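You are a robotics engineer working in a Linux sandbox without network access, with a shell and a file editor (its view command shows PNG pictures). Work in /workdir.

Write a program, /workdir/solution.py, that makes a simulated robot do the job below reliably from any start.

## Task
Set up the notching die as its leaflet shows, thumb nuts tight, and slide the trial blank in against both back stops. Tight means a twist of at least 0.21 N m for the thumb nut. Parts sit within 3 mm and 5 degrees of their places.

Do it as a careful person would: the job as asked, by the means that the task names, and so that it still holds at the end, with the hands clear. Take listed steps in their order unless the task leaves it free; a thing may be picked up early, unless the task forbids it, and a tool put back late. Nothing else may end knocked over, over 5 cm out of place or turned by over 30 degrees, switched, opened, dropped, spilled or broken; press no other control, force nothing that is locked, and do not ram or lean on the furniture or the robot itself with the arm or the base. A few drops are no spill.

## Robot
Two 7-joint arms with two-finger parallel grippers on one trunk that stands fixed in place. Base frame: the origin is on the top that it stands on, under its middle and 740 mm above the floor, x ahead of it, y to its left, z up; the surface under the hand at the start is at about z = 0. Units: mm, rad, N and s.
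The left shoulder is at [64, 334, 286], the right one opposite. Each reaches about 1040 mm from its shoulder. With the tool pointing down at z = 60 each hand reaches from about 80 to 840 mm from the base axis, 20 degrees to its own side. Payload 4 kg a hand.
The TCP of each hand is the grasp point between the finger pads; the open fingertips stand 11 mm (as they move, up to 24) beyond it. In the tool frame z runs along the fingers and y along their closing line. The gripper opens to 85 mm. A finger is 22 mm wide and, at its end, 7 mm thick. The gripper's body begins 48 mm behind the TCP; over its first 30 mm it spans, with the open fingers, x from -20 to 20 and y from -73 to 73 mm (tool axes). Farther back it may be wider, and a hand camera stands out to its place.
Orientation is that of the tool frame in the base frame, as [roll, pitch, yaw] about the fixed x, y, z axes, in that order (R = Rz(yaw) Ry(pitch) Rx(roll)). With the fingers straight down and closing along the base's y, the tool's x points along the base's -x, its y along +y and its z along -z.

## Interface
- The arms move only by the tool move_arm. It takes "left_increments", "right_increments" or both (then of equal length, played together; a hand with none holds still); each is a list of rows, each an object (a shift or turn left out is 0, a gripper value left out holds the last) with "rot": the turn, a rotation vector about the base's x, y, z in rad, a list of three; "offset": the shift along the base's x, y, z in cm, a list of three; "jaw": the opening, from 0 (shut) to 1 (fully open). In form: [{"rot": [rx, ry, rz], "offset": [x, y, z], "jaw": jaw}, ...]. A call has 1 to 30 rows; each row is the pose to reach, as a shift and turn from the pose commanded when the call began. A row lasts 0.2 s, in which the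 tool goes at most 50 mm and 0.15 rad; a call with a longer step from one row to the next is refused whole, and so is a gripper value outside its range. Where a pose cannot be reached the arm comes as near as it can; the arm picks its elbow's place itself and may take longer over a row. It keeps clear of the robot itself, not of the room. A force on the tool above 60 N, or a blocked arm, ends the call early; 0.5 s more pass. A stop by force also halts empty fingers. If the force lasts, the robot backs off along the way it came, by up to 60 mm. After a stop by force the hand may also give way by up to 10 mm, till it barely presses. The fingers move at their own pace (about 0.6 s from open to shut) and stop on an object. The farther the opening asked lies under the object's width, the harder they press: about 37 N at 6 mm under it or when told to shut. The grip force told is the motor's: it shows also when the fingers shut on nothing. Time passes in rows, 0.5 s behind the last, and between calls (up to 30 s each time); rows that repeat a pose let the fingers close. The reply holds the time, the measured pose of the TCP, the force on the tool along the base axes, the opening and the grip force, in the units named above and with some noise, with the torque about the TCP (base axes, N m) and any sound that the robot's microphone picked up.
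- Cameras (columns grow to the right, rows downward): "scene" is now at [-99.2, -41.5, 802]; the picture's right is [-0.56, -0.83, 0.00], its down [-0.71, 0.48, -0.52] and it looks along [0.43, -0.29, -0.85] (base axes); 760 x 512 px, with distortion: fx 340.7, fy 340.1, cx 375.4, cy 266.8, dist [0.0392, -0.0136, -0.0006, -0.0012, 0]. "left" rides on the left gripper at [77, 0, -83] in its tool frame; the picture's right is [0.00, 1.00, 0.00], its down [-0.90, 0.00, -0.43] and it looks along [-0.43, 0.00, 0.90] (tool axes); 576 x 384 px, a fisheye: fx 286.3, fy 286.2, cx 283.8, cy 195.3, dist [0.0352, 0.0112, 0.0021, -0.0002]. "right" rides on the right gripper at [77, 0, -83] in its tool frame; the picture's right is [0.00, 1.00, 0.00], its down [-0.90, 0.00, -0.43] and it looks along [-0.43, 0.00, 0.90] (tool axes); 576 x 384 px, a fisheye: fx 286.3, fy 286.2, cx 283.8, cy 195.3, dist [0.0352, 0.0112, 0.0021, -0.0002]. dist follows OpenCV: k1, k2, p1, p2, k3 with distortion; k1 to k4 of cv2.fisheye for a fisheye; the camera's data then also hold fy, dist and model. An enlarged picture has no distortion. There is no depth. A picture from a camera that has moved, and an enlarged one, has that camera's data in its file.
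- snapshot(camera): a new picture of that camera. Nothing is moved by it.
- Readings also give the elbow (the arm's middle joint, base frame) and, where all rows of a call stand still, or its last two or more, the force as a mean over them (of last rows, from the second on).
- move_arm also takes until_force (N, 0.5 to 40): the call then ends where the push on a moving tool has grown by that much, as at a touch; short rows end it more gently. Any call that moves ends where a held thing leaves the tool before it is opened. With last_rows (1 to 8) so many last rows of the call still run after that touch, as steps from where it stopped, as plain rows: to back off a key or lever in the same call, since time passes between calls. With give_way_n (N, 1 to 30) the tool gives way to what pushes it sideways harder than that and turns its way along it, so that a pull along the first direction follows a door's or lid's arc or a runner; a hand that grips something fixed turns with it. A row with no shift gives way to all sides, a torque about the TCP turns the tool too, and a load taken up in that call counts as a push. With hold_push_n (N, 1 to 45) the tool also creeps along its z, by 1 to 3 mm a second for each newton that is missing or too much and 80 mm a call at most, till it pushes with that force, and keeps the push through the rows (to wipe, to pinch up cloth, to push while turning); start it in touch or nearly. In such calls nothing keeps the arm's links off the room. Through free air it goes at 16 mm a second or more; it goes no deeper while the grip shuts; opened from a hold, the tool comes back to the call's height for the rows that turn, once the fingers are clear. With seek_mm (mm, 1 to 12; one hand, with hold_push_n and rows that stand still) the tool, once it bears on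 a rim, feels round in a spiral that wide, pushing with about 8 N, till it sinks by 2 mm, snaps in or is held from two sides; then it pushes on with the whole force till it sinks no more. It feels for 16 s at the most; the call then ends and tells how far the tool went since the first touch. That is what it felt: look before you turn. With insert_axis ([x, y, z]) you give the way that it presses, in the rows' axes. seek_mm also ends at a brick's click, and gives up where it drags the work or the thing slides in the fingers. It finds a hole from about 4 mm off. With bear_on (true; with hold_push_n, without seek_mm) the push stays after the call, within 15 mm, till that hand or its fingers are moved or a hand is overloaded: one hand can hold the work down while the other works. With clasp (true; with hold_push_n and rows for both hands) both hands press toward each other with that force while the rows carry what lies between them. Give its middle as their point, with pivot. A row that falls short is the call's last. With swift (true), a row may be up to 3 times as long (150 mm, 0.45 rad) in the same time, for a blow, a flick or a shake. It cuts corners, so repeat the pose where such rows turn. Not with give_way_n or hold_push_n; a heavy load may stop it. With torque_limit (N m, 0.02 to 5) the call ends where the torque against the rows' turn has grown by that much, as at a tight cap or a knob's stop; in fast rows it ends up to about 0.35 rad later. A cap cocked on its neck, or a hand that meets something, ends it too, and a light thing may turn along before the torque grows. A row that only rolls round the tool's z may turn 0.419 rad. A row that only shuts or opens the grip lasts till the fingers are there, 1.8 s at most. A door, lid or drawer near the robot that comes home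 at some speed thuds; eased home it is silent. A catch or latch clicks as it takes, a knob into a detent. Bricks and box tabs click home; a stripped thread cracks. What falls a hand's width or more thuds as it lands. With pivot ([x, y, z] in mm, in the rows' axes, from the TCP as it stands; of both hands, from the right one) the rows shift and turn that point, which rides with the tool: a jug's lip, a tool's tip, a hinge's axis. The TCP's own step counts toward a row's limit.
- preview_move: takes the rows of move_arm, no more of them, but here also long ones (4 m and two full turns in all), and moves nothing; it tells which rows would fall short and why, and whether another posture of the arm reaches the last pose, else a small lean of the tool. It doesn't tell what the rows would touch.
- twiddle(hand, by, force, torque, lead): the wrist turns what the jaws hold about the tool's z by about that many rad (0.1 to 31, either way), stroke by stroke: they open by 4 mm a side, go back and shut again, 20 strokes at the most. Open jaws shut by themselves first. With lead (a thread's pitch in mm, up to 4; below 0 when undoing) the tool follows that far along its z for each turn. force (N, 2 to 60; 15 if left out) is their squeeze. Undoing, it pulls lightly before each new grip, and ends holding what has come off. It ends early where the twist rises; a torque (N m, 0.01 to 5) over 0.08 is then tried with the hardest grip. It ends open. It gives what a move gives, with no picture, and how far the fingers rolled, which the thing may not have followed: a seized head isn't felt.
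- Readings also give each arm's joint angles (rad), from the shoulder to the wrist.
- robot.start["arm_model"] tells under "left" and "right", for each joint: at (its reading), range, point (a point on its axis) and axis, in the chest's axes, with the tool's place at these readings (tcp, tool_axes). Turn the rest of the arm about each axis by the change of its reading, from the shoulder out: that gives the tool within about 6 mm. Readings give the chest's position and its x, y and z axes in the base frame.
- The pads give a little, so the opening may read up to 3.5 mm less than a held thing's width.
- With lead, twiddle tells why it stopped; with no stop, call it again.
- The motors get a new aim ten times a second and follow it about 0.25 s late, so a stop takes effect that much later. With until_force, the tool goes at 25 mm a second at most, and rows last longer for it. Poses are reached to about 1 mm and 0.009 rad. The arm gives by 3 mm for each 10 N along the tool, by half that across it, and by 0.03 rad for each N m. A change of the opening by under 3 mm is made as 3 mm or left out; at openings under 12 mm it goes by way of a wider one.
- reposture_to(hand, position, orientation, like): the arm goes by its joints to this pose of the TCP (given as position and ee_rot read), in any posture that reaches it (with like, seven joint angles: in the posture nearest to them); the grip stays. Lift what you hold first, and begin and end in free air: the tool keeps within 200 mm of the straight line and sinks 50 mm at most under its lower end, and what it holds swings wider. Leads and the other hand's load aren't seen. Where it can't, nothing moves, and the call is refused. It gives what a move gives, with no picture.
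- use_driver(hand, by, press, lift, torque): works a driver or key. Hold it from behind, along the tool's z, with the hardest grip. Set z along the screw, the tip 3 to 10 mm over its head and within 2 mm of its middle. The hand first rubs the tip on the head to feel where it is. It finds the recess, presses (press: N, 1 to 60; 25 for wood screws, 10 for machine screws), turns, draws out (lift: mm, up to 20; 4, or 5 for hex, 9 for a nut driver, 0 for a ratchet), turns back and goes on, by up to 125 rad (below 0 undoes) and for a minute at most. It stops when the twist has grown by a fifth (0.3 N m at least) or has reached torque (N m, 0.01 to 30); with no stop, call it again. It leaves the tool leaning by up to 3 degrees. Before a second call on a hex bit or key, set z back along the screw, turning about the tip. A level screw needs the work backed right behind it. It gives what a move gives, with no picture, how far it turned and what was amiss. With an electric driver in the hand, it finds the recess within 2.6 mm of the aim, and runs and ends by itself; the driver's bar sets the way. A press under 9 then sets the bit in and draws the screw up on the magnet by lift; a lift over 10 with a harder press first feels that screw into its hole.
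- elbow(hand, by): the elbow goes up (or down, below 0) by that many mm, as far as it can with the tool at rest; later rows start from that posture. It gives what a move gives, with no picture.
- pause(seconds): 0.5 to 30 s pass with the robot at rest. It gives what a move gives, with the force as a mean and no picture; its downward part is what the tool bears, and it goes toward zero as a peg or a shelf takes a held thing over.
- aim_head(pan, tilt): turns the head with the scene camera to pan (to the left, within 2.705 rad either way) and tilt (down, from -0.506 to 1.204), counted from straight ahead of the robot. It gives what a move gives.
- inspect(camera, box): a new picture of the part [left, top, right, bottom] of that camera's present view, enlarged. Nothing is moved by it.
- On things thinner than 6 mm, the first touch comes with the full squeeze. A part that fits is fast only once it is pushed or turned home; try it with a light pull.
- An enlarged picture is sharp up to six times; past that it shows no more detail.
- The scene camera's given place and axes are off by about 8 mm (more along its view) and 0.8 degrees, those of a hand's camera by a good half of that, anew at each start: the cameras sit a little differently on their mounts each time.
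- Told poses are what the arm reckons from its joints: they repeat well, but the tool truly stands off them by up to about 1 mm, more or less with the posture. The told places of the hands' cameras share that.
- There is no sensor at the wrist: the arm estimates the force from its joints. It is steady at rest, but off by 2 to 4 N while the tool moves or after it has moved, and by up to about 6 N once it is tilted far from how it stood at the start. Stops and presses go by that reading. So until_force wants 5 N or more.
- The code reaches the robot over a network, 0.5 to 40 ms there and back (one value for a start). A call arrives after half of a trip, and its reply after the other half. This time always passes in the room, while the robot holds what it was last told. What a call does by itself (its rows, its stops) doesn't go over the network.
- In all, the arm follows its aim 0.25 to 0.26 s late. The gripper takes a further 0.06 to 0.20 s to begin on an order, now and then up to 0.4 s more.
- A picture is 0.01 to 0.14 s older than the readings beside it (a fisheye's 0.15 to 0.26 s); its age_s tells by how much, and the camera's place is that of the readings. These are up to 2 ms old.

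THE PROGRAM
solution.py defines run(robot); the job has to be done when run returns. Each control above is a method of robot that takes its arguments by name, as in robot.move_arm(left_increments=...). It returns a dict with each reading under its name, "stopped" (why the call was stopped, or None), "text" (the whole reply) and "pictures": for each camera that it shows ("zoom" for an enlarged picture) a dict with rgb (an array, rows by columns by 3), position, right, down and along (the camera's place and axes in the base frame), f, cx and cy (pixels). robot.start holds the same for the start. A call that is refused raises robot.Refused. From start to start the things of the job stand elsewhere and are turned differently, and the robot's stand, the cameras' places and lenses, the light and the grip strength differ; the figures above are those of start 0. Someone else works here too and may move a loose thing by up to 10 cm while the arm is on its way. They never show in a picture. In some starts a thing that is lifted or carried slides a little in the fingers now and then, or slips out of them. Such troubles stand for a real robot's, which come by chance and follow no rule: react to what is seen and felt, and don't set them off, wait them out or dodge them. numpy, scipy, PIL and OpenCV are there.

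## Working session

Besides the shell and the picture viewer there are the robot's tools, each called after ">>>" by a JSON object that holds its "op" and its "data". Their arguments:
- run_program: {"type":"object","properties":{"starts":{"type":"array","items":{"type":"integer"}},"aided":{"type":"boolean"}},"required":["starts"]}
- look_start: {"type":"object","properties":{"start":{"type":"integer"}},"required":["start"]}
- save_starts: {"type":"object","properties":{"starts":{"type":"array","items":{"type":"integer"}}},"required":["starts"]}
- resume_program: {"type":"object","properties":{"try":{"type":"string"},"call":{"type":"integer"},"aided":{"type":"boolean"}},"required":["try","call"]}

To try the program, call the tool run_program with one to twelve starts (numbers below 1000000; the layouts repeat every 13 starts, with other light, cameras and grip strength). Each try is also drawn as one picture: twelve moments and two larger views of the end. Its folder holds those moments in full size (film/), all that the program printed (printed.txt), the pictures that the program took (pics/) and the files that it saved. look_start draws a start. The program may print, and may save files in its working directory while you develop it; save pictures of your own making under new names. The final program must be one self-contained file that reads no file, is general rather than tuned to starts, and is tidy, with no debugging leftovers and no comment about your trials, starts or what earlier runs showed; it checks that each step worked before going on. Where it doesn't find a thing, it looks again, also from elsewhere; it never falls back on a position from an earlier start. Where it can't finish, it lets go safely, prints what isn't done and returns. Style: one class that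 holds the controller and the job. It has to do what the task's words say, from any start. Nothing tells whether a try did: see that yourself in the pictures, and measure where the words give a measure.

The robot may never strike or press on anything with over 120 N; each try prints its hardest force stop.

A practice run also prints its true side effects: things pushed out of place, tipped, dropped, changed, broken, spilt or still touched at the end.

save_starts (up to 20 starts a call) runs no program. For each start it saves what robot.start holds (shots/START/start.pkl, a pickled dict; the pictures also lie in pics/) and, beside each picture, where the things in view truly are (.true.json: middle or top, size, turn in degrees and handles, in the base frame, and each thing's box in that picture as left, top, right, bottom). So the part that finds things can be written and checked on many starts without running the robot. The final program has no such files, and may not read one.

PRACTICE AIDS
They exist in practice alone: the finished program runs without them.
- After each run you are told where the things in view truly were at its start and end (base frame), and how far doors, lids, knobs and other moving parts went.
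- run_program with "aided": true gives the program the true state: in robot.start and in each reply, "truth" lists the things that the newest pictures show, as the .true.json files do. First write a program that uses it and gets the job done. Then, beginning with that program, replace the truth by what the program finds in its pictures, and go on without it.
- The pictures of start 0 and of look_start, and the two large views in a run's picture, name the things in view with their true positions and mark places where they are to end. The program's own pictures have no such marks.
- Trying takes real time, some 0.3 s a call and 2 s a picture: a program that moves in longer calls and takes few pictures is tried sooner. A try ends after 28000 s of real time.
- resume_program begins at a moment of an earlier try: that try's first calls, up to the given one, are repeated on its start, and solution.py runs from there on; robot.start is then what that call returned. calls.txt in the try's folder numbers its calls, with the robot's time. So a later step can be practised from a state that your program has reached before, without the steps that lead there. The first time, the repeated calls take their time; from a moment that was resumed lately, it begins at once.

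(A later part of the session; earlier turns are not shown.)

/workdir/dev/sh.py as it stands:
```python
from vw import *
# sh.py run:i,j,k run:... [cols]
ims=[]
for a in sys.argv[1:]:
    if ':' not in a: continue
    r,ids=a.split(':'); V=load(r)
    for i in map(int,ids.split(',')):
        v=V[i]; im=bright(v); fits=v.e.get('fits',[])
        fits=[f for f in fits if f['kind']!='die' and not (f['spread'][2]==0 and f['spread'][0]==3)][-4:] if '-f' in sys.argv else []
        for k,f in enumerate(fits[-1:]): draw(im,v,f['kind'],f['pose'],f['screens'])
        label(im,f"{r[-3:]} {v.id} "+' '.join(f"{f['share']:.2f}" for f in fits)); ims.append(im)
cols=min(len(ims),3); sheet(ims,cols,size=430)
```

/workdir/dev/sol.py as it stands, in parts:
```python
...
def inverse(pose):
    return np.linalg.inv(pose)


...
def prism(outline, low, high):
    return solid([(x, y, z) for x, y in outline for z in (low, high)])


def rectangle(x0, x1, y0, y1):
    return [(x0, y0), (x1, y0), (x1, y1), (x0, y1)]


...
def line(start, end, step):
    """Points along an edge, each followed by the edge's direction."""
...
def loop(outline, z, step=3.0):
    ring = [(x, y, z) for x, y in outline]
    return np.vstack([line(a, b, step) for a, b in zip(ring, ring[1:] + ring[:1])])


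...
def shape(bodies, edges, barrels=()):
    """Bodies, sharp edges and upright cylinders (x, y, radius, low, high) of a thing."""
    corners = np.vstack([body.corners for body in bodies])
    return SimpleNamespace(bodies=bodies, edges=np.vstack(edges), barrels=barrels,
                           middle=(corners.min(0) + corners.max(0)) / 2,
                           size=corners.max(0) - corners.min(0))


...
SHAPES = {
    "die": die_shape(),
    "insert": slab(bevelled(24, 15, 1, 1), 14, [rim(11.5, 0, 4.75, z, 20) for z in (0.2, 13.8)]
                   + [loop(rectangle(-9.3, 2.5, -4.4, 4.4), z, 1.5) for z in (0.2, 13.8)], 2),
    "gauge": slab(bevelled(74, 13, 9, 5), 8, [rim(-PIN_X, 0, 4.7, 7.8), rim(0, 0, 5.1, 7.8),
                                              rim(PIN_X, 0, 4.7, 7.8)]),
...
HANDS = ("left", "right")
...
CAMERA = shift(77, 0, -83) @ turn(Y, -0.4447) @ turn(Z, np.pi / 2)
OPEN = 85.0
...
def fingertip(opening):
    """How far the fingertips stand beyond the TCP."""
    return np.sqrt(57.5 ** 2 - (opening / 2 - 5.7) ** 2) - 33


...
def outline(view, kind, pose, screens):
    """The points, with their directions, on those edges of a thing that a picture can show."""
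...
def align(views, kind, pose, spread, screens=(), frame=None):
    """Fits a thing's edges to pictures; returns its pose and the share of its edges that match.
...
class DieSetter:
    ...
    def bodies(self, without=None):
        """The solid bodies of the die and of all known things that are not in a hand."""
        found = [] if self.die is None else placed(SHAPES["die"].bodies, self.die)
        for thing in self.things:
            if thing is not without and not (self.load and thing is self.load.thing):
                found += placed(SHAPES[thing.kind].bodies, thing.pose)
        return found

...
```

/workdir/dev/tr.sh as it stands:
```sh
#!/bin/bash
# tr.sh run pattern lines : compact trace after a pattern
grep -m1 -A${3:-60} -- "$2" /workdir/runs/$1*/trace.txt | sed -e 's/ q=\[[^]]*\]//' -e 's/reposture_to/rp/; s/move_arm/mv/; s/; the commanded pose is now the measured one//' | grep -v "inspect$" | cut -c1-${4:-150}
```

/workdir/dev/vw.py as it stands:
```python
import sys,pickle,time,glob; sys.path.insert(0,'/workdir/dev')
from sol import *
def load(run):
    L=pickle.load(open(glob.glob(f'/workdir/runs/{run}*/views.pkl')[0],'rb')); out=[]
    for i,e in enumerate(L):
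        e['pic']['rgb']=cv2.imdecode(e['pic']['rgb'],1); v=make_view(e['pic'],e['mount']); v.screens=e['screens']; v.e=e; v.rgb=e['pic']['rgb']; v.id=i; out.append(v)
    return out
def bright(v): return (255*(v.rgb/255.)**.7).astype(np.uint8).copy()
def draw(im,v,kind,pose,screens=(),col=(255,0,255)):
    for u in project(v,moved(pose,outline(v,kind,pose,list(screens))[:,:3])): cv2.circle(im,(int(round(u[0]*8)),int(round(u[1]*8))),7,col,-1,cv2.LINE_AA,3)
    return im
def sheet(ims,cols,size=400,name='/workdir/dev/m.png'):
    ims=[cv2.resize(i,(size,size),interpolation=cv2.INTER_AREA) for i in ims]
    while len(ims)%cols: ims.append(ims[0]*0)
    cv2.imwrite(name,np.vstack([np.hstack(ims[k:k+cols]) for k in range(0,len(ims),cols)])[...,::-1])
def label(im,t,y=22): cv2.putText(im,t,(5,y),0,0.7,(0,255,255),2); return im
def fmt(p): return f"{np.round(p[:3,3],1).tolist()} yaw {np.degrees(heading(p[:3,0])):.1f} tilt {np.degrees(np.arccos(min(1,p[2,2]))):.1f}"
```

>>> {"op": "run_program", "data": {"starts": [181,182,184,186,187,189,190,193]}}

```text
start 181: the program ran to its end; ended at 1481 s after 469 calls; force stops 0; side effects: none; picture: runs/024_start181/film.png
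truly, at the start (base frame, mm): die insert middle [214.0, 189.0, 7.0], turned -19.0 degrees; die insert middle [119.0, 228.0, 7.0], turned -177.0 degrees; die insert middle [212.0, 71.0, 7.0], turned 111.0 degrees; die insert middle [265.0, -255.0, 7.0], turned 18.0 degrees; back stop middle [172.0, -141.0, 20.0], turned -107.0 degrees; side gauge middle [469.0, 462.0, 4.0], turned -143.0 degrees; stripper bar middle [328.0, 412.0, 5.0], turned -13.0 degrees; back stop middle [447.0, -200.0, 15.0], turned 41.0 degrees; side gauge middle [378.0, -246.0, 4.0], turned 171.0 degrees; stripper bar middle [303.0, -47.0, 5.0], turned 90.0 degrees; trial blank middle [202.0, 452.0, 40.0], turned -77.0 degrees; thumb nut middle [432.0, -48.0, 8.0], turned -137.0 degrees; thumb nut middle [407.0, -135.0, 8.0], turned 166.0 degrees; die leaflet middle [621.0, 97.0, 133.0], turned -90.0 degrees; stop holder middle [165.0, -162.0, 9.0], turned -107.0 degrees; blank stand middle [217.0, 455.0, 20.0], turned -77.0 degrees
truly, at the end (base frame, mm): die insert middle [274.0, 265.0, 57.0], turned 90.0 degrees; die insert middle [274.0, 75.0, 57.0], turned -90.0 degrees; die insert middle [388.0, 265.0, 57.0], turned 90.0 degrees; die insert middle [388.0, 75.0, 57.0], turned -90.0 degrees; back stop middle [399.0, 130.0, 66.0], turned -106.0 degrees; side gauge middle [331.0, 277.0, 68.0], turned 90.0 degrees; stripper bar middle [331.0, 73.0, 77.0], turned -90.0 degrees; back stop middle [399.0, 210.0, 66.0], turned 11.0 degrees; side gauge middle [331.0, 64.0, 68.0], turned 90.0 degrees; stripper bar middle [331.0, 266.0, 77.0], turned 90.0 degrees; trial blank middle [332.0, 170.0, 65.0], turned -90.0 degrees; thumb nut middle [331.0, 277.0, 89.0], turned -103.0 degrees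; thumb nut middle [331.0, 63.0, 89.0], turned 143.0 degrees; folded work shirt middle [250.0, -602.0, 29.0], turned -89.0 degrees; clamp nut middle [236.0, 685.0, 9.0], turned 90.0 degrees; clamp nut middle [236.0, 625.0, 9.0], turned 90.0 degrees
The die is set up and the blank is in.

start 182: the program ran to its end; ended at 1336 s after 490 calls; force stops 0; side effects: none; picture: runs/024_start182/film.png
truly, at the start (base frame, mm): die insert middle [57.0, -241.0, 7.0], turned -126.0 degrees; die insert middle [145.0, -406.0, 7.0], turned 179.0 degrees; die insert middle [198.0, -974.0, 7.0], turned 176.0 degrees; die insert middle [437.0, -870.0, 7.0], turned -43.0 degrees; back stop middle [285.0, -801.0, 15.0], turned 131.0 degrees; side gauge middle [554.0, -100.0, 4.0], turned 147.0 degrees; stripper bar middle [520.0, -261.0, 5.0], turned -90.0 degrees; back stop middle [467.0, -963.0, 15.0], turned -61.0 degrees; side gauge middle [160.0, -742.0, 4.0], turned -83.0 degrees; stripper bar middle [351.0, -764.0, 5.0], turned 0.0 degrees; trial blank middle [322.0, -246.0, 40.0], turned -115.0 degrees; thumb nut middle [169.0, -623.0, 8.0], turned 99.0 degrees; thumb nut middle [452.0, -697.0, 8.0], turned -48.0 degrees; hairpin strap middle [439.0, -45.0, 6.0], turned -90.0 degrees; clamping leaflet middle [597.0, 220.0, 133.0], turned -90.0 degrees; hairpin strap middle [371.0, -45.0, 6.0], turned -90.0 degrees
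truly, at the end (base frame, mm): die insert middle [274.0, -435.0, 57.0], turned 90.0 degrees; die insert middle [388.0, -435.0, 57.0], turned 90.0 degrees; die insert middle [274.0, -625.0, 57.0], turned -90.0 degrees; die insert middle [388.0, -625.0, 57.0], turned -90.0 degrees; back stop middle [399.0, -490.0, 66.0], turned -169.0 degrees; side gauge middle [331.0, -636.0, 68.0], turned -90.0 degrees; stripper bar middle [331.0, -627.0, 77.0], turned -90.0 degrees; back stop middle [399.0, -570.0, 66.0], turned -33.0 degrees; side gauge middle [331.0, -423.0, 68.0], turned -90.0 degrees; stripper bar middle [331.0, -433.0, 77.0], turned 90.0 degrees; trial blank middle [332.0, -530.0, 65.0], turned 90.0 degrees; thumb nut middle [331.0, -637.0, 89.0], turned -31.0 degrees; thumb nut middle [331.0, -423.0, 89.0], turned 71.0 degrees; piercing die middle [256.0, 495.0, 15.0], turned -90.0 degrees
Trying again, since the insert slipped.
Trying again, since the stripper slipped.
The die is set up and the blank is in.

start 184: the program ran to its end; ended at 203 s after 80 calls; force stops 0; side effects: none; picture: runs/024_start184/film.png
truly, at the start (base frame, mm): die insert middle [119.0, 211.0, 7.0], turned 142.0 degrees; die insert middle [167.0, 393.0, 7.0], turned 81.0 degrees; die insert middle [72.0, -125.0, 7.0], turned -156.0 degrees; die insert middle [149.0, 14.0, 7.0], turned 39.0 degrees; back stop middle [237.0, -31.0, 15.0], turned -13.0 degrees; side gauge middle [622.0, 481.0, 4.0], turned 39.0 degrees; stripper bar middle [473.0, 426.0, 5.0], turned -12.0 degrees; back stop middle [376.0, -252.0, 15.0], turned 27.0 degrees; side gauge middle [460.0, -168.0, 4.0], turned 101.0 degrees; stripper bar middle [362.0, -49.0, 5.0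], turned 1.0 degrees; trial blank middle [284.0, 467.0, 40.0], turned -60.0 degrees; thumb nut middle [482.0, -53.0, 8.0], turned -48.0 degrees; thumb nut middle [190.0, -54.0, 8.0], turned 88.0 degrees; stop holder middle [291.0, -165.0, 9.0], turned -90.0 degrees; die leaflet middle [627.0, 166.0, 133.0], turned -91.0 degrees; blank stand middle [297.0, 474.0, 20.0], turned -60.0 degrees
truly, at the end (base frame, mm): die insert middle [273.0, 77.0, 81.0], turned -88.0 degrees; die insert middle [167.0, 393.0, 7.0], turned 81.0 degrees; die insert middle [72.0, -125.0, 7.0], turned -156.0 degrees; die insert middle [149.0, 14.0, 7.0], turned 39.0 degrees; back stop middle [237.0, -31.0, 15.0], turned -13.0 degrees; side gauge middle [622.0, 481.0, 4.0], turned 39.0 degrees; stripper bar middle [473.0, 426.0, 5.0], turned -12.0 degrees; back stop middle [376.0, -252.0, 15.0], turned 27.0 degrees; side gauge middle [460.0, -168.0, 4.0], turned 101.0 degrees; stripper bar middle [362.0, -49.0, 5.0], turned 1.0 degrees; trial blank middle [284.0, 467.0, 40.0], turned -60.0 degrees; thumb nut middle [482.0, -53.0, 8.0], turned -48.0 degrees; thumb nut middle [190.0, -54.0, 8.0], turned 88.0 degrees; folded work shirt middle [250.0, -602.0, 29.0], turned -89.0 degrees; clamp nut middle [236.0, 685.0, 9.0], turned 90.0 degrees; clamp nut middle [236.0, 625.0, 9.0], turned 90.0 degrees
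Trying again, since the insert is not seen in the fingers.
Trying again, since there is no place to set the insert down.
Trying again, since there is no place to set the insert down.
Trying again, since there is no place to set the insert down.
Trying again, since there is no place to set the insert down.
Trying again, since there is no place to set the insert down.
Trying again, since there is no place to set the insert down.
Trying again, since there is no place to set the insert down.
Trying again, since there is no place to set the insert down.
Stopped, since there is no place to set the insert down. Not done: setting the inserts, setting the stops, setting the gauges, setting the strippers, setting the nuts, tightening the nuts, sliding the blank in.

start 186: the program ran to its end; ended at 1408 s after 483 calls; force stops 0; side effects: none; picture: runs/024_start186/film.png
truly, at the start (base frame, mm): die insert middle [232.0, 566.0, 7.0], turned 68.0 degrees; die insert middle [158.0, 300.0, 7.0], turned 177.0 degrees; die insert middle [199.0, 362.0, 7.0], turned -22.0 degrees; die insert middle [187.0, -96.0, 7.0], turned 82.0 degrees; back stop middle [243.0, 20.0, 15.0], turned -31.0 degrees; side gauge middle [617.0, 502.0, 4.0], turned 170.0 degrees; stripper bar middle [450.0, 360.0, 5.0], turned -146.0 degrees; back stop middle [236.0, -205.0, 15.0], turned 24.0 degrees; side gauge middle [105.0, 40.0, 4.0], turned -179.0 degrees; stripper bar middle [389.0, -93.0, 5.0], turned -155.0 degrees; trial blank middle [289.0, 446.0, 40.0], turned -101.0 degrees; thumb nut middle [231.0, 123.0, 8.0], turned -6.0 degrees; thumb nut middle [194.0, -6.0, 8.0], turned 37.0 degrees; blank stand middle [303.0, 443.0, 20.0], turned -101.0 degrees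; clamp washer middle [301.0, 628.0, 15.0], turned -90.0 degrees; hairpin strap middle [439.0, 655.0, 6.0], turned -90.0 degrees
truly, at the end (base frame, mm): die insert middle [274.0, 75.0, 57.0], turned -91.0 degrees; die insert middle [388.0, 265.0, 57.0], turned 90.0 degrees; die insert middle [274.0, 265.0, 57.0], turned 90.0 degrees; die insert middle [388.0, 75.0, 57.0], turned -90.0 degrees; back stop middle [399.0, 210.0, 66.0], turned -35.0 degrees; side gauge middle [331.0, 277.0, 68.0], turned 90.0 degrees; stripper bar middle [331.0, 266.0, 77.0], turned 90.0 degrees; back stop middle [399.0, 130.0, 66.0], turned 51.0 degrees; side gauge middle [331.0, 63.0, 68.0], turned 90.0 degrees; stripper bar middle [331.0, 74.0, 77.0], turned -90.0 degrees; trial blank middle [332.0, 170.0, 65.0], turned -90.0 degrees; thumb nut middle [331.0, 277.0, 89.0], turned 43.0 degrees; thumb nut middle [331.0, 63.0, 89.0], turned 67.0 degrees; folded work shirt middle [250.0, -602.0, 29.0], turned -89.0 degrees; clamp nut middle [236.0, 685.0, 9.0], turned 90.0 degrees; clamp nut middle [236.0, 625.0, 9.0], turned 90.0 degrees
Trying again, since the insert slipped.
Trying again, since the stripper slipped.
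Trying again, since the stripper slipped.
The die is set up and the blank is in.

start 187: the program ran to its end; ended at 1156 s after 425 calls; force stops 0; side effects: none; picture: runs/024_start187/film.png
truly, at the start (base frame, mm): die insert middle [214.0, -504.0, 7.0], turned 0.0 degrees; die insert middle [403.0, -148.0, 7.0], turned 4.0 degrees; die insert middle [194.0, -429.0, 7.0], turned -161.0 degrees; die insert middle [186.0, -639.0, 7.0], turned 142.0 degrees; back stop middle [212.0, -742.0, 15.0], turned -39.0 degrees; side gauge middle [636.0, -250.0, 4.0], turned 36.0 degrees; stripper bar middle [197.0, -306.0, 5.0], turned 92.0 degrees; back stop middle [104.0, -900.0, 15.0], turned -130.0 degrees; side gauge middle [461.0, -870.0, 4.0], turned -105.0 degrees; stripper bar middle [73.0, -753.0, 5.0], turned 69.0 degrees; trial blank middle [341.0, -251.0, 40.0], turned -95.0 degrees; thumb nut middle [272.0, -704.0, 8.0], turned 75.0 degrees; thumb nut middle [256.0, -767.0, 8.0], turned 71.0 degrees; hairpin strap middle [439.0, -45.0, 6.0], turned -90.0 degrees; hairpin strap middle [371.0, -45.0, 6.0], turned -90.0 degrees; clamp washer middle [301.0, -18.0, 15.0], turned -90.0 degrees
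truly, at the end (base frame, mm): die insert middle [274.0, -625.0, 57.0], turned -90.0 degrees; die insert middle [388.0, -625.0, 57.0], turned -91.0 degrees; die insert middle [274.0, -435.0, 57.0], turned 90.0 degrees; die insert middle [389.0, -435.0, 57.0], turned 90.0 degrees; back stop middle [399.0, -570.0, 66.0], turned 52.0 degrees; side gauge middle [332.0, -423.0, 68.0], turned -90.0 degrees; stripper bar middle [331.0, -626.0, 77.0], turned -90.0 degrees; back stop middle [399.0, -490.0, 66.0], turned -42.0 degrees; side gauge middle [332.0, -637.0, 68.0], turned -90.0 degrees; stripper bar middle [331.0, -433.0, 77.0], turned 90.0 degrees; trial blank middle [332.0, -530.0, 65.0], turned 90.0 degrees; thumb nut middle [331.0, -636.0, 89.0], turned 76.0 degrees; thumb nut middle [331.0, -423.0, 89.0], turned 101.0 degrees; piercing die middle [256.0, 495.0, 15.0], turned -90.0 degrees
The die is set up and the blank is in.

start 189: the program ran to its end; ended at 1169 s after 439 calls; force stops 0; side effects: none; picture: runs/024_start189/film.png
truly, at the start (base frame, mm): die insert middle [219.0, -514.0, 7.0], turned 58.0 degrees; die insert middle [49.0, -441.0, 7.0], turned -150.0 degrees; die insert middle [195.0, -626.0, 7.0], turned 74.0 degrees; die insert middle [149.0, -454.0, 7.0], turned 43.0 degrees; back stop middle [223.0, -787.0, 7.0], turned 97.0 degrees; side gauge middle [438.0, -156.0, 4.0], turned 81.0 degrees; stripper bar middle [535.0, -252.0, 5.0], turned 111.0 degrees; back stop middle [80.0, -822.0, 15.0], turned -4.0 degrees; side gauge middle [379.0, -969.0, 4.0], turned -158.0 degrees; stripper bar middle [459.0, -622.0, 5.0], turned -166.0 degrees; trial blank middle [250.0, -241.0, 40.0], turned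 -64.0 degrees; thumb nut middle [442.0, -746.0, 8.0], turned 52.0 degrees; thumb nut middle [242.0, -717.0, 8.0], turned -126.0 degrees; hairpin strap middle [439.0, -45.0, 6.0], turned -90.0 degrees; hairpin strap middle [371.0, -45.0, 6.0], turned -90.0 degrees; clamping leaflet middle [597.0, 220.0, 133.0], turned -90.0 degrees
truly, at the end (base frame, mm): die insert middle [389.0, -435.0, 57.0], turned 90.0 degrees; die insert middle [388.0, -625.0, 57.0], turned -90.0 degrees; die insert middle [274.0, -625.0, 57.0], turned -90.0 degrees; die insert middle [274.0, -435.0, 57.0], turned 90.0 degrees; back stop middle [399.0, -569.0, 66.0], turned -12.0 degrees; side gauge middle [332.0, -637.0, 68.0], turned 90.0 degrees; stripper bar middle [331.0, -433.0, 77.0], turned 90.0 degrees; back stop middle [399.0, -489.0, 66.0], turned 114.0 degrees; side gauge middle [331.0, -423.0, 68.0], turned 90.0 degrees; stripper bar middle [332.0, -627.0, 77.0], turned -90.0 degrees; trial blank middle [332.0, -531.0, 65.0], turned -90.0 degrees; thumb nut middle [331.0, -636.0, 89.0], turned -107.0 degrees; thumb nut middle [331.0, -423.0, 89.0], turned -98.0 degrees; stop holder middle [272.0, -824.0, 9.0], turned -85.0 degrees; piercing die middle [256.0, 495.0, 15.0], turned -90.0 degrees
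The die is set up and the blank is in.

start 190: the program ran to its end; ended at 1640 s after 590 calls; force stops 0; side effects: none; picture: runs/024_start190/film.png
truly, at the start (base frame, mm): die insert middle [171.0, 232.0, 7.0], turned 2.0 degrees; die insert middle [300.0, 370.0, 7.0], turned 166.0 degrees; die insert middle [108.0, -3.0, 7.0], turned 158.0 degrees; die insert middle [378.0, -282.0, 7.0], turned 57.0 degrees; back stop middle [278.0, -54.0, 7.0], turned -64.0 degrees; side gauge middle [441.0, 175.0, 4.0], turned -16.0 degrees; stripper bar middle [181.0, 457.0, 5.0], turned -148.0 degrees; back stop middle [330.0, -147.0, 15.0], turned 53.0 degrees; side gauge middle [105.0, -176.0, 4.0], turned 108.0 degrees; stripper bar middle [426.0, -149.0, 5.0], turned 58.0 degrees; trial blank middle [394.0, 456.0, 40.0], turned -73.0 degrees; thumb nut middle [203.0, 165.0, 8.0], turned 77.0 degrees; thumb nut middle [199.0, 80.0, 8.0], turned 30.0 degrees; blank stand middle [408.0, 460.0, 20.0], turned -73.0 degrees; die leaflet middle [630.0, 170.0, 133.0], turned -90.0 degrees; stop holder middle [250.0, -104.0, 9.0], turned -63.0 degrees
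truly, at the end (base frame, mm): die insert middle [274.0, 265.0, 57.0], turned 90.0 degrees; die insert middle [388.0, 76.0, 57.0], turned -90.0 degrees; die insert middle [274.0, 75.0, 57.0], turned -90.0 degrees; die insert middle [388.0, 266.0, 57.0], turned 90.0 degrees; back stop middle [399.0, 211.0, 66.0], turned -50.0 degrees; side gauge middle [331.0, 277.0, 68.0], turned -90.0 degrees; stripper bar middle [331.0, 74.0, 77.0], turned -90.0 degrees; back stop middle [399.0, 130.0, 66.0], turned -69.0 degrees; side gauge middle [331.0, 63.0, 68.0], turned -90.0 degrees; stripper bar middle [331.0, 266.0, 77.0], turned 90.0 degrees; trial blank middle [332.0, 171.0, 65.0], turned -90.0 degrees; thumb nut middle [331.0, 64.0, 89.0], turned 89.0 degrees; thumb nut middle [331.0, 277.0, 89.0], turned 176.0 degrees; folded work shirt middle [250.0, -602.0, 29.0], turned -89.0 degrees; clamp nut middle [236.0, 685.0, 9.0], turned 90.0 degrees; clamp nut middle [236.0, 625.0, 9.0], turned 90.0 degrees
The die is set up and the blank is in.

start 193: the program ran to its end; ended at 1590 s after 576 calls; force stops 0; side effects: none; picture: runs/024_start193/film.png
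truly, at the start (base frame, mm): die insert middle [460.0, -267.0, 7.0], turned 138.0 degrees; die insert middle [232.0, -48.0, 7.0], turned -6.0 degrees; die insert middle [216.0, -355.0, 7.0], turned -134.0 degrees; die insert middle [195.0, -646.0, 7.0], turned 43.0 degrees; back stop middle [225.0, -777.0, 20.0], turned -59.0 degrees; side gauge middle [598.0, -141.0, 4.0], turned 54.0 degrees; stripper bar middle [362.0, -142.0, 5.0], turned -3.0 degrees; back stop middle [316.0, -873.0, 15.0], turned 104.0 degrees; side gauge middle [421.0, -814.0, 4.0], turned 6.0 degrees; stripper bar middle [448.0, -475.0, 5.0], turned 17.0 degrees; trial blank middle [223.0, -192.0, 40.0], turned -126.0 degrees; thumb nut middle [357.0, -707.0, 8.0], turned 104.0 degrees; thumb nut middle [421.0, -600.0, 8.0], turned 101.0 degrees; stop holder middle [237.0, -796.0, 9.0], turned -59.0 degrees; hairpin strap middle [439.0, 55.0, 6.0], turned -90.0 degrees; hairpin strap middle [371.0, 55.0, 6.0], turned -90.0 degrees
truly, at the end (base frame, mm): die insert middle [273.0, -525.0, 57.0], turned -89.0 degrees; die insert middle [274.0, -335.0, 57.0], turned 90.0 degrees; die insert middle [388.0, -335.0, 57.0], turned 91.0 degrees; die insert middle [388.0, -525.0, 57.0], turned -90.0 degrees; back stop middle [399.0, -470.0, 66.0], turned -22.0 degrees; side gauge middle [331.0, -323.0, 68.0], turned -90.0 degrees; stripper bar middle [331.0, -526.0, 77.0], turned -90.0 degrees; back stop middle [398.0, -390.0, 66.0], turned 77.0 degrees; side gauge middle [331.0, -537.0, 68.0], turned 90.0 degrees; stripper bar middle [331.0, -333.0, 77.0], turned 90.0 degrees; trial blank middle [331.0, -429.0, 65.0], turned -89.0 degrees; thumb nut middle [331.0, -537.0, 89.0], turned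 134.0 degrees; thumb nut middle [331.0, -323.0, 89.0], turned 130.0 degrees; piercing die middle [256.0, 595.0, 15.0], turned -90.0 degrees; stop holder middle [237.0, -796.0, 9.0], turned -59.0 degrees
Trying again, since the insert is not seen in the fingers.
Trying again, since the insert is not seen in the fingers.
The die is set up and the blank is in.
```

```bash
cd /workdir/dev && ./tr.sh 024_start184 ">> pick insert" 34 170; grep -n -B8 "not seen in the fingers" ../runs/024_start193/trace.txt | grep -E "view|FAIL|>>"; grep -E "^>> pick insert" ../runs/024_start193/trace.txt
```

```text
>> pick insert [122.0, 210.5, 0.0] yaw 141.7 tilt 0.0 right cost 1.34 tilt 0
#49 t=147.5 rp r n=0 p=[121.9, 210.5, 129.3] F=[1.3, 2.4, -0.3] o=85.1   
#50 t=148.4 mv r n=2 p=[121.8, 211.5, 130.6] F=[1.4, 1.6, 0.9] o=48.5   
  view 13 right eye [183. 164. 208.]
#52 t=150.3 mv r n=4 p=[121.0, 213.3, 64.9] F=[0.9, 1.7, 0.2] o=48.5   
  view 14 right eye [182. 166. 143.]
#54 t=151.2 mv r n=1 p=[119.8, 213.8, 44.3] F=[-0.3, 1.3, -0.7] o=48.5   
#55 t=153.4 mv r n=8 p=[120.4, 214.1, 24.3] F=[0.8, 0.3, 1.8] o=48.5   
#56 t=155.0 mv r n=1 p=[120.7, 214.4, 24.5] F=[1.1, 0.7, 3.7] o=30.0   
#57 t=156.7 mv r n=6 p=[120.7, 212.8, 43.4] F=[0.3, 2.7, -0.8] o=30.0   
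#58 t=158.1 mv r n=4 p=[120.1, 214.2, 130.4] F=[0.0, 0.1, -1.9] o=30.0   
<< pick True
>> put 
#59 t=166.4 rp r n=0 p=[273.3, 75.8, 160.5] F=[-0.7, 2.2, -1.3] o=30.0   
#60 t=167.3 mv r n=2 p=[272.7, 76.7, 159.9] F=[-0.4, 1.7, -0.4] o=30.0   
#61 t=168.4 mv r n=3 p=[273.3, 76.3, 149.9] F=[2.0, 0.0, -1.8] o=30.0   
  view 15 right eye [272. 153. 227.]
<< FAIL put the insert is not seen in the fingers
>> recover
#63 pause
>> set_aside 
<< FAIL set_aside there is no place to set the insert down
>> recover
#64 pause
>> set_aside 
<< FAIL set_aside there is no place to set the insert down
>> recover
#65 pause
>> set_aside 
<< FAIL set_aside there is no place to set the insert down
>> recover
#66 pause
257->> put 
262-  view 39 left eye [ 387. -382.  255.]
263:<< FAIL put the insert is not seen in the fingers
294-  view 42 left eye [ 387. -382.  257.]
297-  view 43 left eye [ 388. -388.  219.]
298:<< FAIL put the insert is not seen in the fingers
>> pick insert [232.4, -48.4, 0.0] yaw -6.4 tilt 0.0 left cost 2.29 tilt 0
>> pick insert [197.0, -646.3, 0.0] yaw 42.2 tilt 0.0 right cost 2.61 tilt 0
>> pick insert [458.9, -266.2, 0.0] yaw 137.7 tilt 0.0 right cost 3.08 tilt 15
>> pick insert [186.8, -341.0, 0.0] yaw -134.9 tilt 0.0 left cost 0.14 tilt 0
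>> pick insert [438.2, -229.9, -0.6] yaw 89.9 tilt 0.0 left cost 1.67 tilt 15
>> pick insert [458.1, -172.7, -0.5] yaw 89.8 tilt 0.3 left cost 1.66 tilt 15
>> pick insert [515.8, -174.1, -0.4] yaw 89.9 tilt 0.2 left cost 1.65 tilt 15
```

```bash
cd /workdir/dev && python3 sh.py 024_start184:13,14,15 024_start193:39,42,43 -f; cat > t46.py <<'E'
from vw import *
for run,ids in (('024_start184',(13,14,15)),('024_start193',(39,42,43))):
    V=load(run)
    for i in ids:
        for f in V[i].e.get('fits',[]):
            if f['kind']=='insert' and f['spread'][2]: print(run,i,fmt(f['start']),'->',fmt(f['pose']),round(f['share'],2),round(V[i].grain,3))
E
python3 t46.py
```

```text
024_start184 13 [120.7, 212.6, 0.0] yaw 141.9 tilt 0.0 -> [120.6, 212.6, -0.2] yaw 141.9 tilt 0.0 0.96 0.011
024_start184 13 [120.6, 212.6, -0.2] yaw 141.9 tilt 0.0 -> [120.6, 213.3, -0.7] yaw 141.8 tilt 0.0 0.86 0.011
024_start184 14 [120.6, 212.6, -0.2] yaw 141.9 tilt 0.0 -> [120.6, 213.3, -0.7] yaw 141.8 tilt 0.0 0.86 0.013
024_start184 15 [274.2, 75.4, 124.6] yaw -89.7 tilt 0.4 -> [274.1, 74.8, 124.6] yaw -89.8 tilt 1.0 0.48 0.014
024_start184 15 [274.2, 75.4, 124.6] yaw -89.7 tilt 0.4 -> [272.6, 74.6, 124.4] yaw -89.8 tilt 0.9 0.5 0.014
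024_start193 39 [387.9, -334.7, 124.9] yaw 89.8 tilt 0.4 -> [388.1, -335.2, 123.6] yaw 89.9 tilt 0.4 0.53 0.009
024_start193 39 [387.9, -334.7, 124.9] yaw 89.8 tilt 0.4 -> [388.1, -335.0, 123.3] yaw 90.0 tilt 0.5 0.53 0.009
024_start193 42 [387.9, -334.4, 126.0] yaw 89.8 tilt 0.5 -> [388.0, -334.3, 124.7] yaw 90.0 tilt 0.5 0.55 0.009
024_start193 42 [387.9, -334.4, 126.0] yaw 89.8 tilt 0.5 -> [387.9, -334.4, 124.9] yaw 90.0 tilt 2.7 0.55 0.009
024_start193 43 [387.1, -333.6, 89.7] yaw 90.4 tilt 0.4 -> [387.6, -333.7, 89.9] yaw 90.4 tilt 0.2 0.54 0.009
024_start193 43 [387.1, -333.6, 89.7] yaw 90.4 tilt 0.4 -> [387.2, -333.8, 90.0] yaw 90.5 tilt 0.1 0.53 0.009
```

View /workdir/dev/m.png

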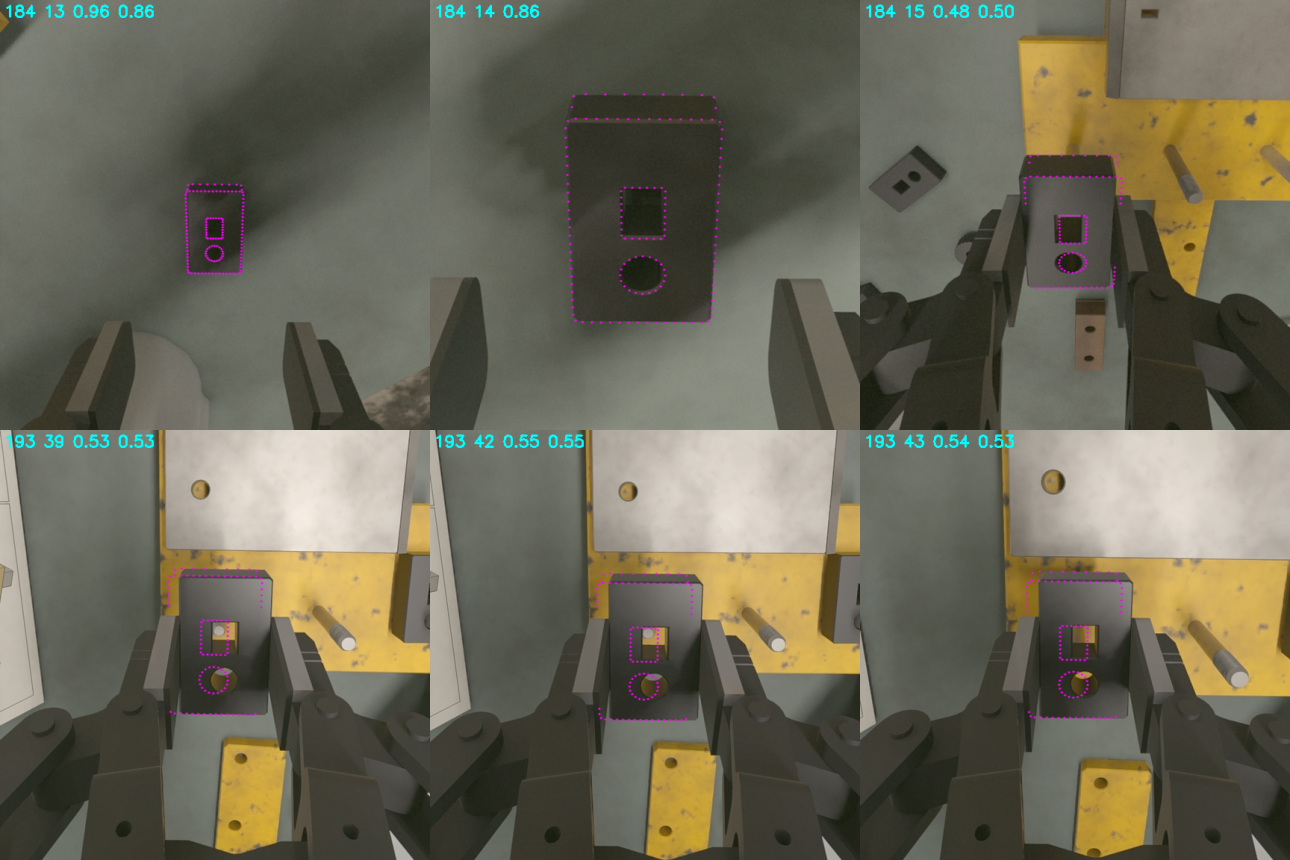

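```bash
cd /workdir/dev && sed -n '/^def make_view/,/^def outline/p' p2_vis.py; cat > t47.py <<'E'
from vw import *
import sol
def fingers():
    tip=fingertip(OPEN); bodies=[]; edges=[]
    for side in (1,-1):
        inner,outer=side*OPEN/2,side*(OPEN/2+7)
        bodies.append(prism(rectangle(-11,11,inner,outer),tip-37,tip))
        edges+=[loop(rectangle(-11,11,inner,outer),tip,1.5)]+[line((x,inner,tip-37),(x,inner,tip),1.5) for x in (11,-11)]
    return shape(bodies,edges)
SHAPES['fingers']=fingers()
ims=[]
for run in ('024_start184','024_start193','024_start181','024_start187','023_start175'):
    V=load(run); final={}
    for v in V:
        if v.e['camera'] in HANDS: final[v.e['camera']]=v.e['mount']
    for v in V[1:13]:
        h=v.e['camera']; v.screens=[]; v.eye=v.told@final[h]; tool=v.told@inverse(CAMERA)
        p,s=align([v],'fingers',tool,(3,3,2,0,0,0),frame=tool)
        if v.id in (1,2,3,10,11,12): print(run,v.id,h,(inverse(tool)@p)[:3,3].round(1),round(s,2),len(outline(v,'fingers',p,[])),end=' | ' if v.id not in(3,12) else '\n')
        if v.id in (1,11) and len(ims)<6: ims.append(draw(bright(v),v,'fingers',p))
sheet(ims,3,430)
E
python3 t47.py
```

```text
def make_view(picture, mount):
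    """An undistorted picture with its camera's pose, corrected by the measured mounting error."""
    axes = np.transpose([picture["right"], picture["down"], picture["along"]])
    told = shift(*picture["position"]) @ turn(Rotation.from_matrix(axes).as_rotvec())
    image = np.log(cv2.GaussianBlur(picture["rgb"].astype(np.float32), (0, 0), 0.8) + 8)
    grain = np.median(np.linalg.norm(image[::3, 1::3] - image[::3, :-1:3], axis=2))
    return SimpleNamespace(told=told, eye=told @ mount, f=picture["f"], image=image, grain=grain,
                           centre=np.array([picture["cx"], picture["cy"]]), screens=[])


def project(view, points):
    local = moved(inverse(view.eye), points)
    return view.centre + view.f * local[..., :2] / np.maximum(local[..., 2:], 1)


def sample(image, pixels):
    return cv2.remap(image, pixels.astype(np.float32), None, cv2.INTER_LINEAR, borderMode=cv2.BORDER_REPLICATE)


def hidden(points, eye, bodies, grow):
    """Which points the bodies, grown by a margin, hide from an eye."""
    result = np.zeros(len(points), bool)
    for body in bodies:
        here = points @ body.planes[:, :3].T + body.planes[:, 3] - grow
        there = body.planes[:, :3] @ eye + body.planes[:, 3] - grow
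        crossing = here / np.where(abs(here - there) < 1e-9, 1e-9, here - there)
        enter = np.where(here > 0, np.where(there < 0, crossing, 2), 0).max(1)
        leave = np.where((here <= 0) & (there > 0), crossing, 1).min(1)
        result |= enter < leave
    return result


def outline(view, kind, pose, screens):
024_start184 1 left [ 1.2  0.5 -0. ] 0.78 144 | 024_start184 2 left [0.4 0.1 0.2] 0.83 144 | 024_start184 3 left [2.2 0.2 0.3] 0.76 144
024_start184 10 right [ 0.7 -2.7  0.2] 0.75 144 | 024_start184 11 right [ 0.8 -2.6  0.4] 0.61 144 | 024_start184 12 right [ 0.8 -2.7  0.3] 0.62 144
024_start193 1 right [ 1.8 -0.1  0.5] 0.74 144 | 024_start193 2 right [ 1.9 -0.1  0.7] 0.57 144 | 024_start193 3 right [ 1.7 -0.1  0.8] 0.73 144
024_start193 10 left [ 0.1  3.6 -0.3] 0.78 144 | 024_start193 11 left [-0.1  3.6 -0.3] 0.75 144 | 024_start193 12 left [-1.7  3.7 -0.3] 0.86 144
024_start181 1 left [ 2.4 -0.1 -0.6] 0.9 144 | 024_start181 2 left [ 2.4 -0.1 -0.5] 0.79 144 | 024_start181 3 left [ 2.5 -0.  -0.5] 0.76 144
024_start181 10 right [ 2.9 -0.3  0. ] 0.88 144 | 024_start181 11 right [3.9 0.2 0.4] 0.66 144 | 024_start181 12 right [3.8 0.1 0.3] 0.67 144
024_start187 1 right [1.8 0.7 0.6] 0.87 144 | 024_start187 2 right [1.8 0.6 0.8] 0.83 144 | 024_start187 3 right [1.9 0.7 0.7] 0.84 144
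024_start187 10 left [ 5.5 -0.1  4.7] 0.67 144 | 024_start187 11 left [4.6 0.1 4.4] 0.81 144 | 024_start187 12 right [-5.3 -3.8  1. ] 0.38 55
023_start175 1 left [ 1.8  0.3 -0.2] 0.74 144 | 023_start175 2 left [ 0.2  0.3 -0.2] 0.88 144 | 023_start175 3 left [ 1.9  0.3 -0.2] 0.78 144
023_start175 10 right [-1.5 -0.5  0.1] 0.9 144 | 023_start175 11 right [-1.4 -0.4  0. ] 0.83 144 | 023_start175 12 right [-1.4 -0.4  0.1] 0.76 144
```

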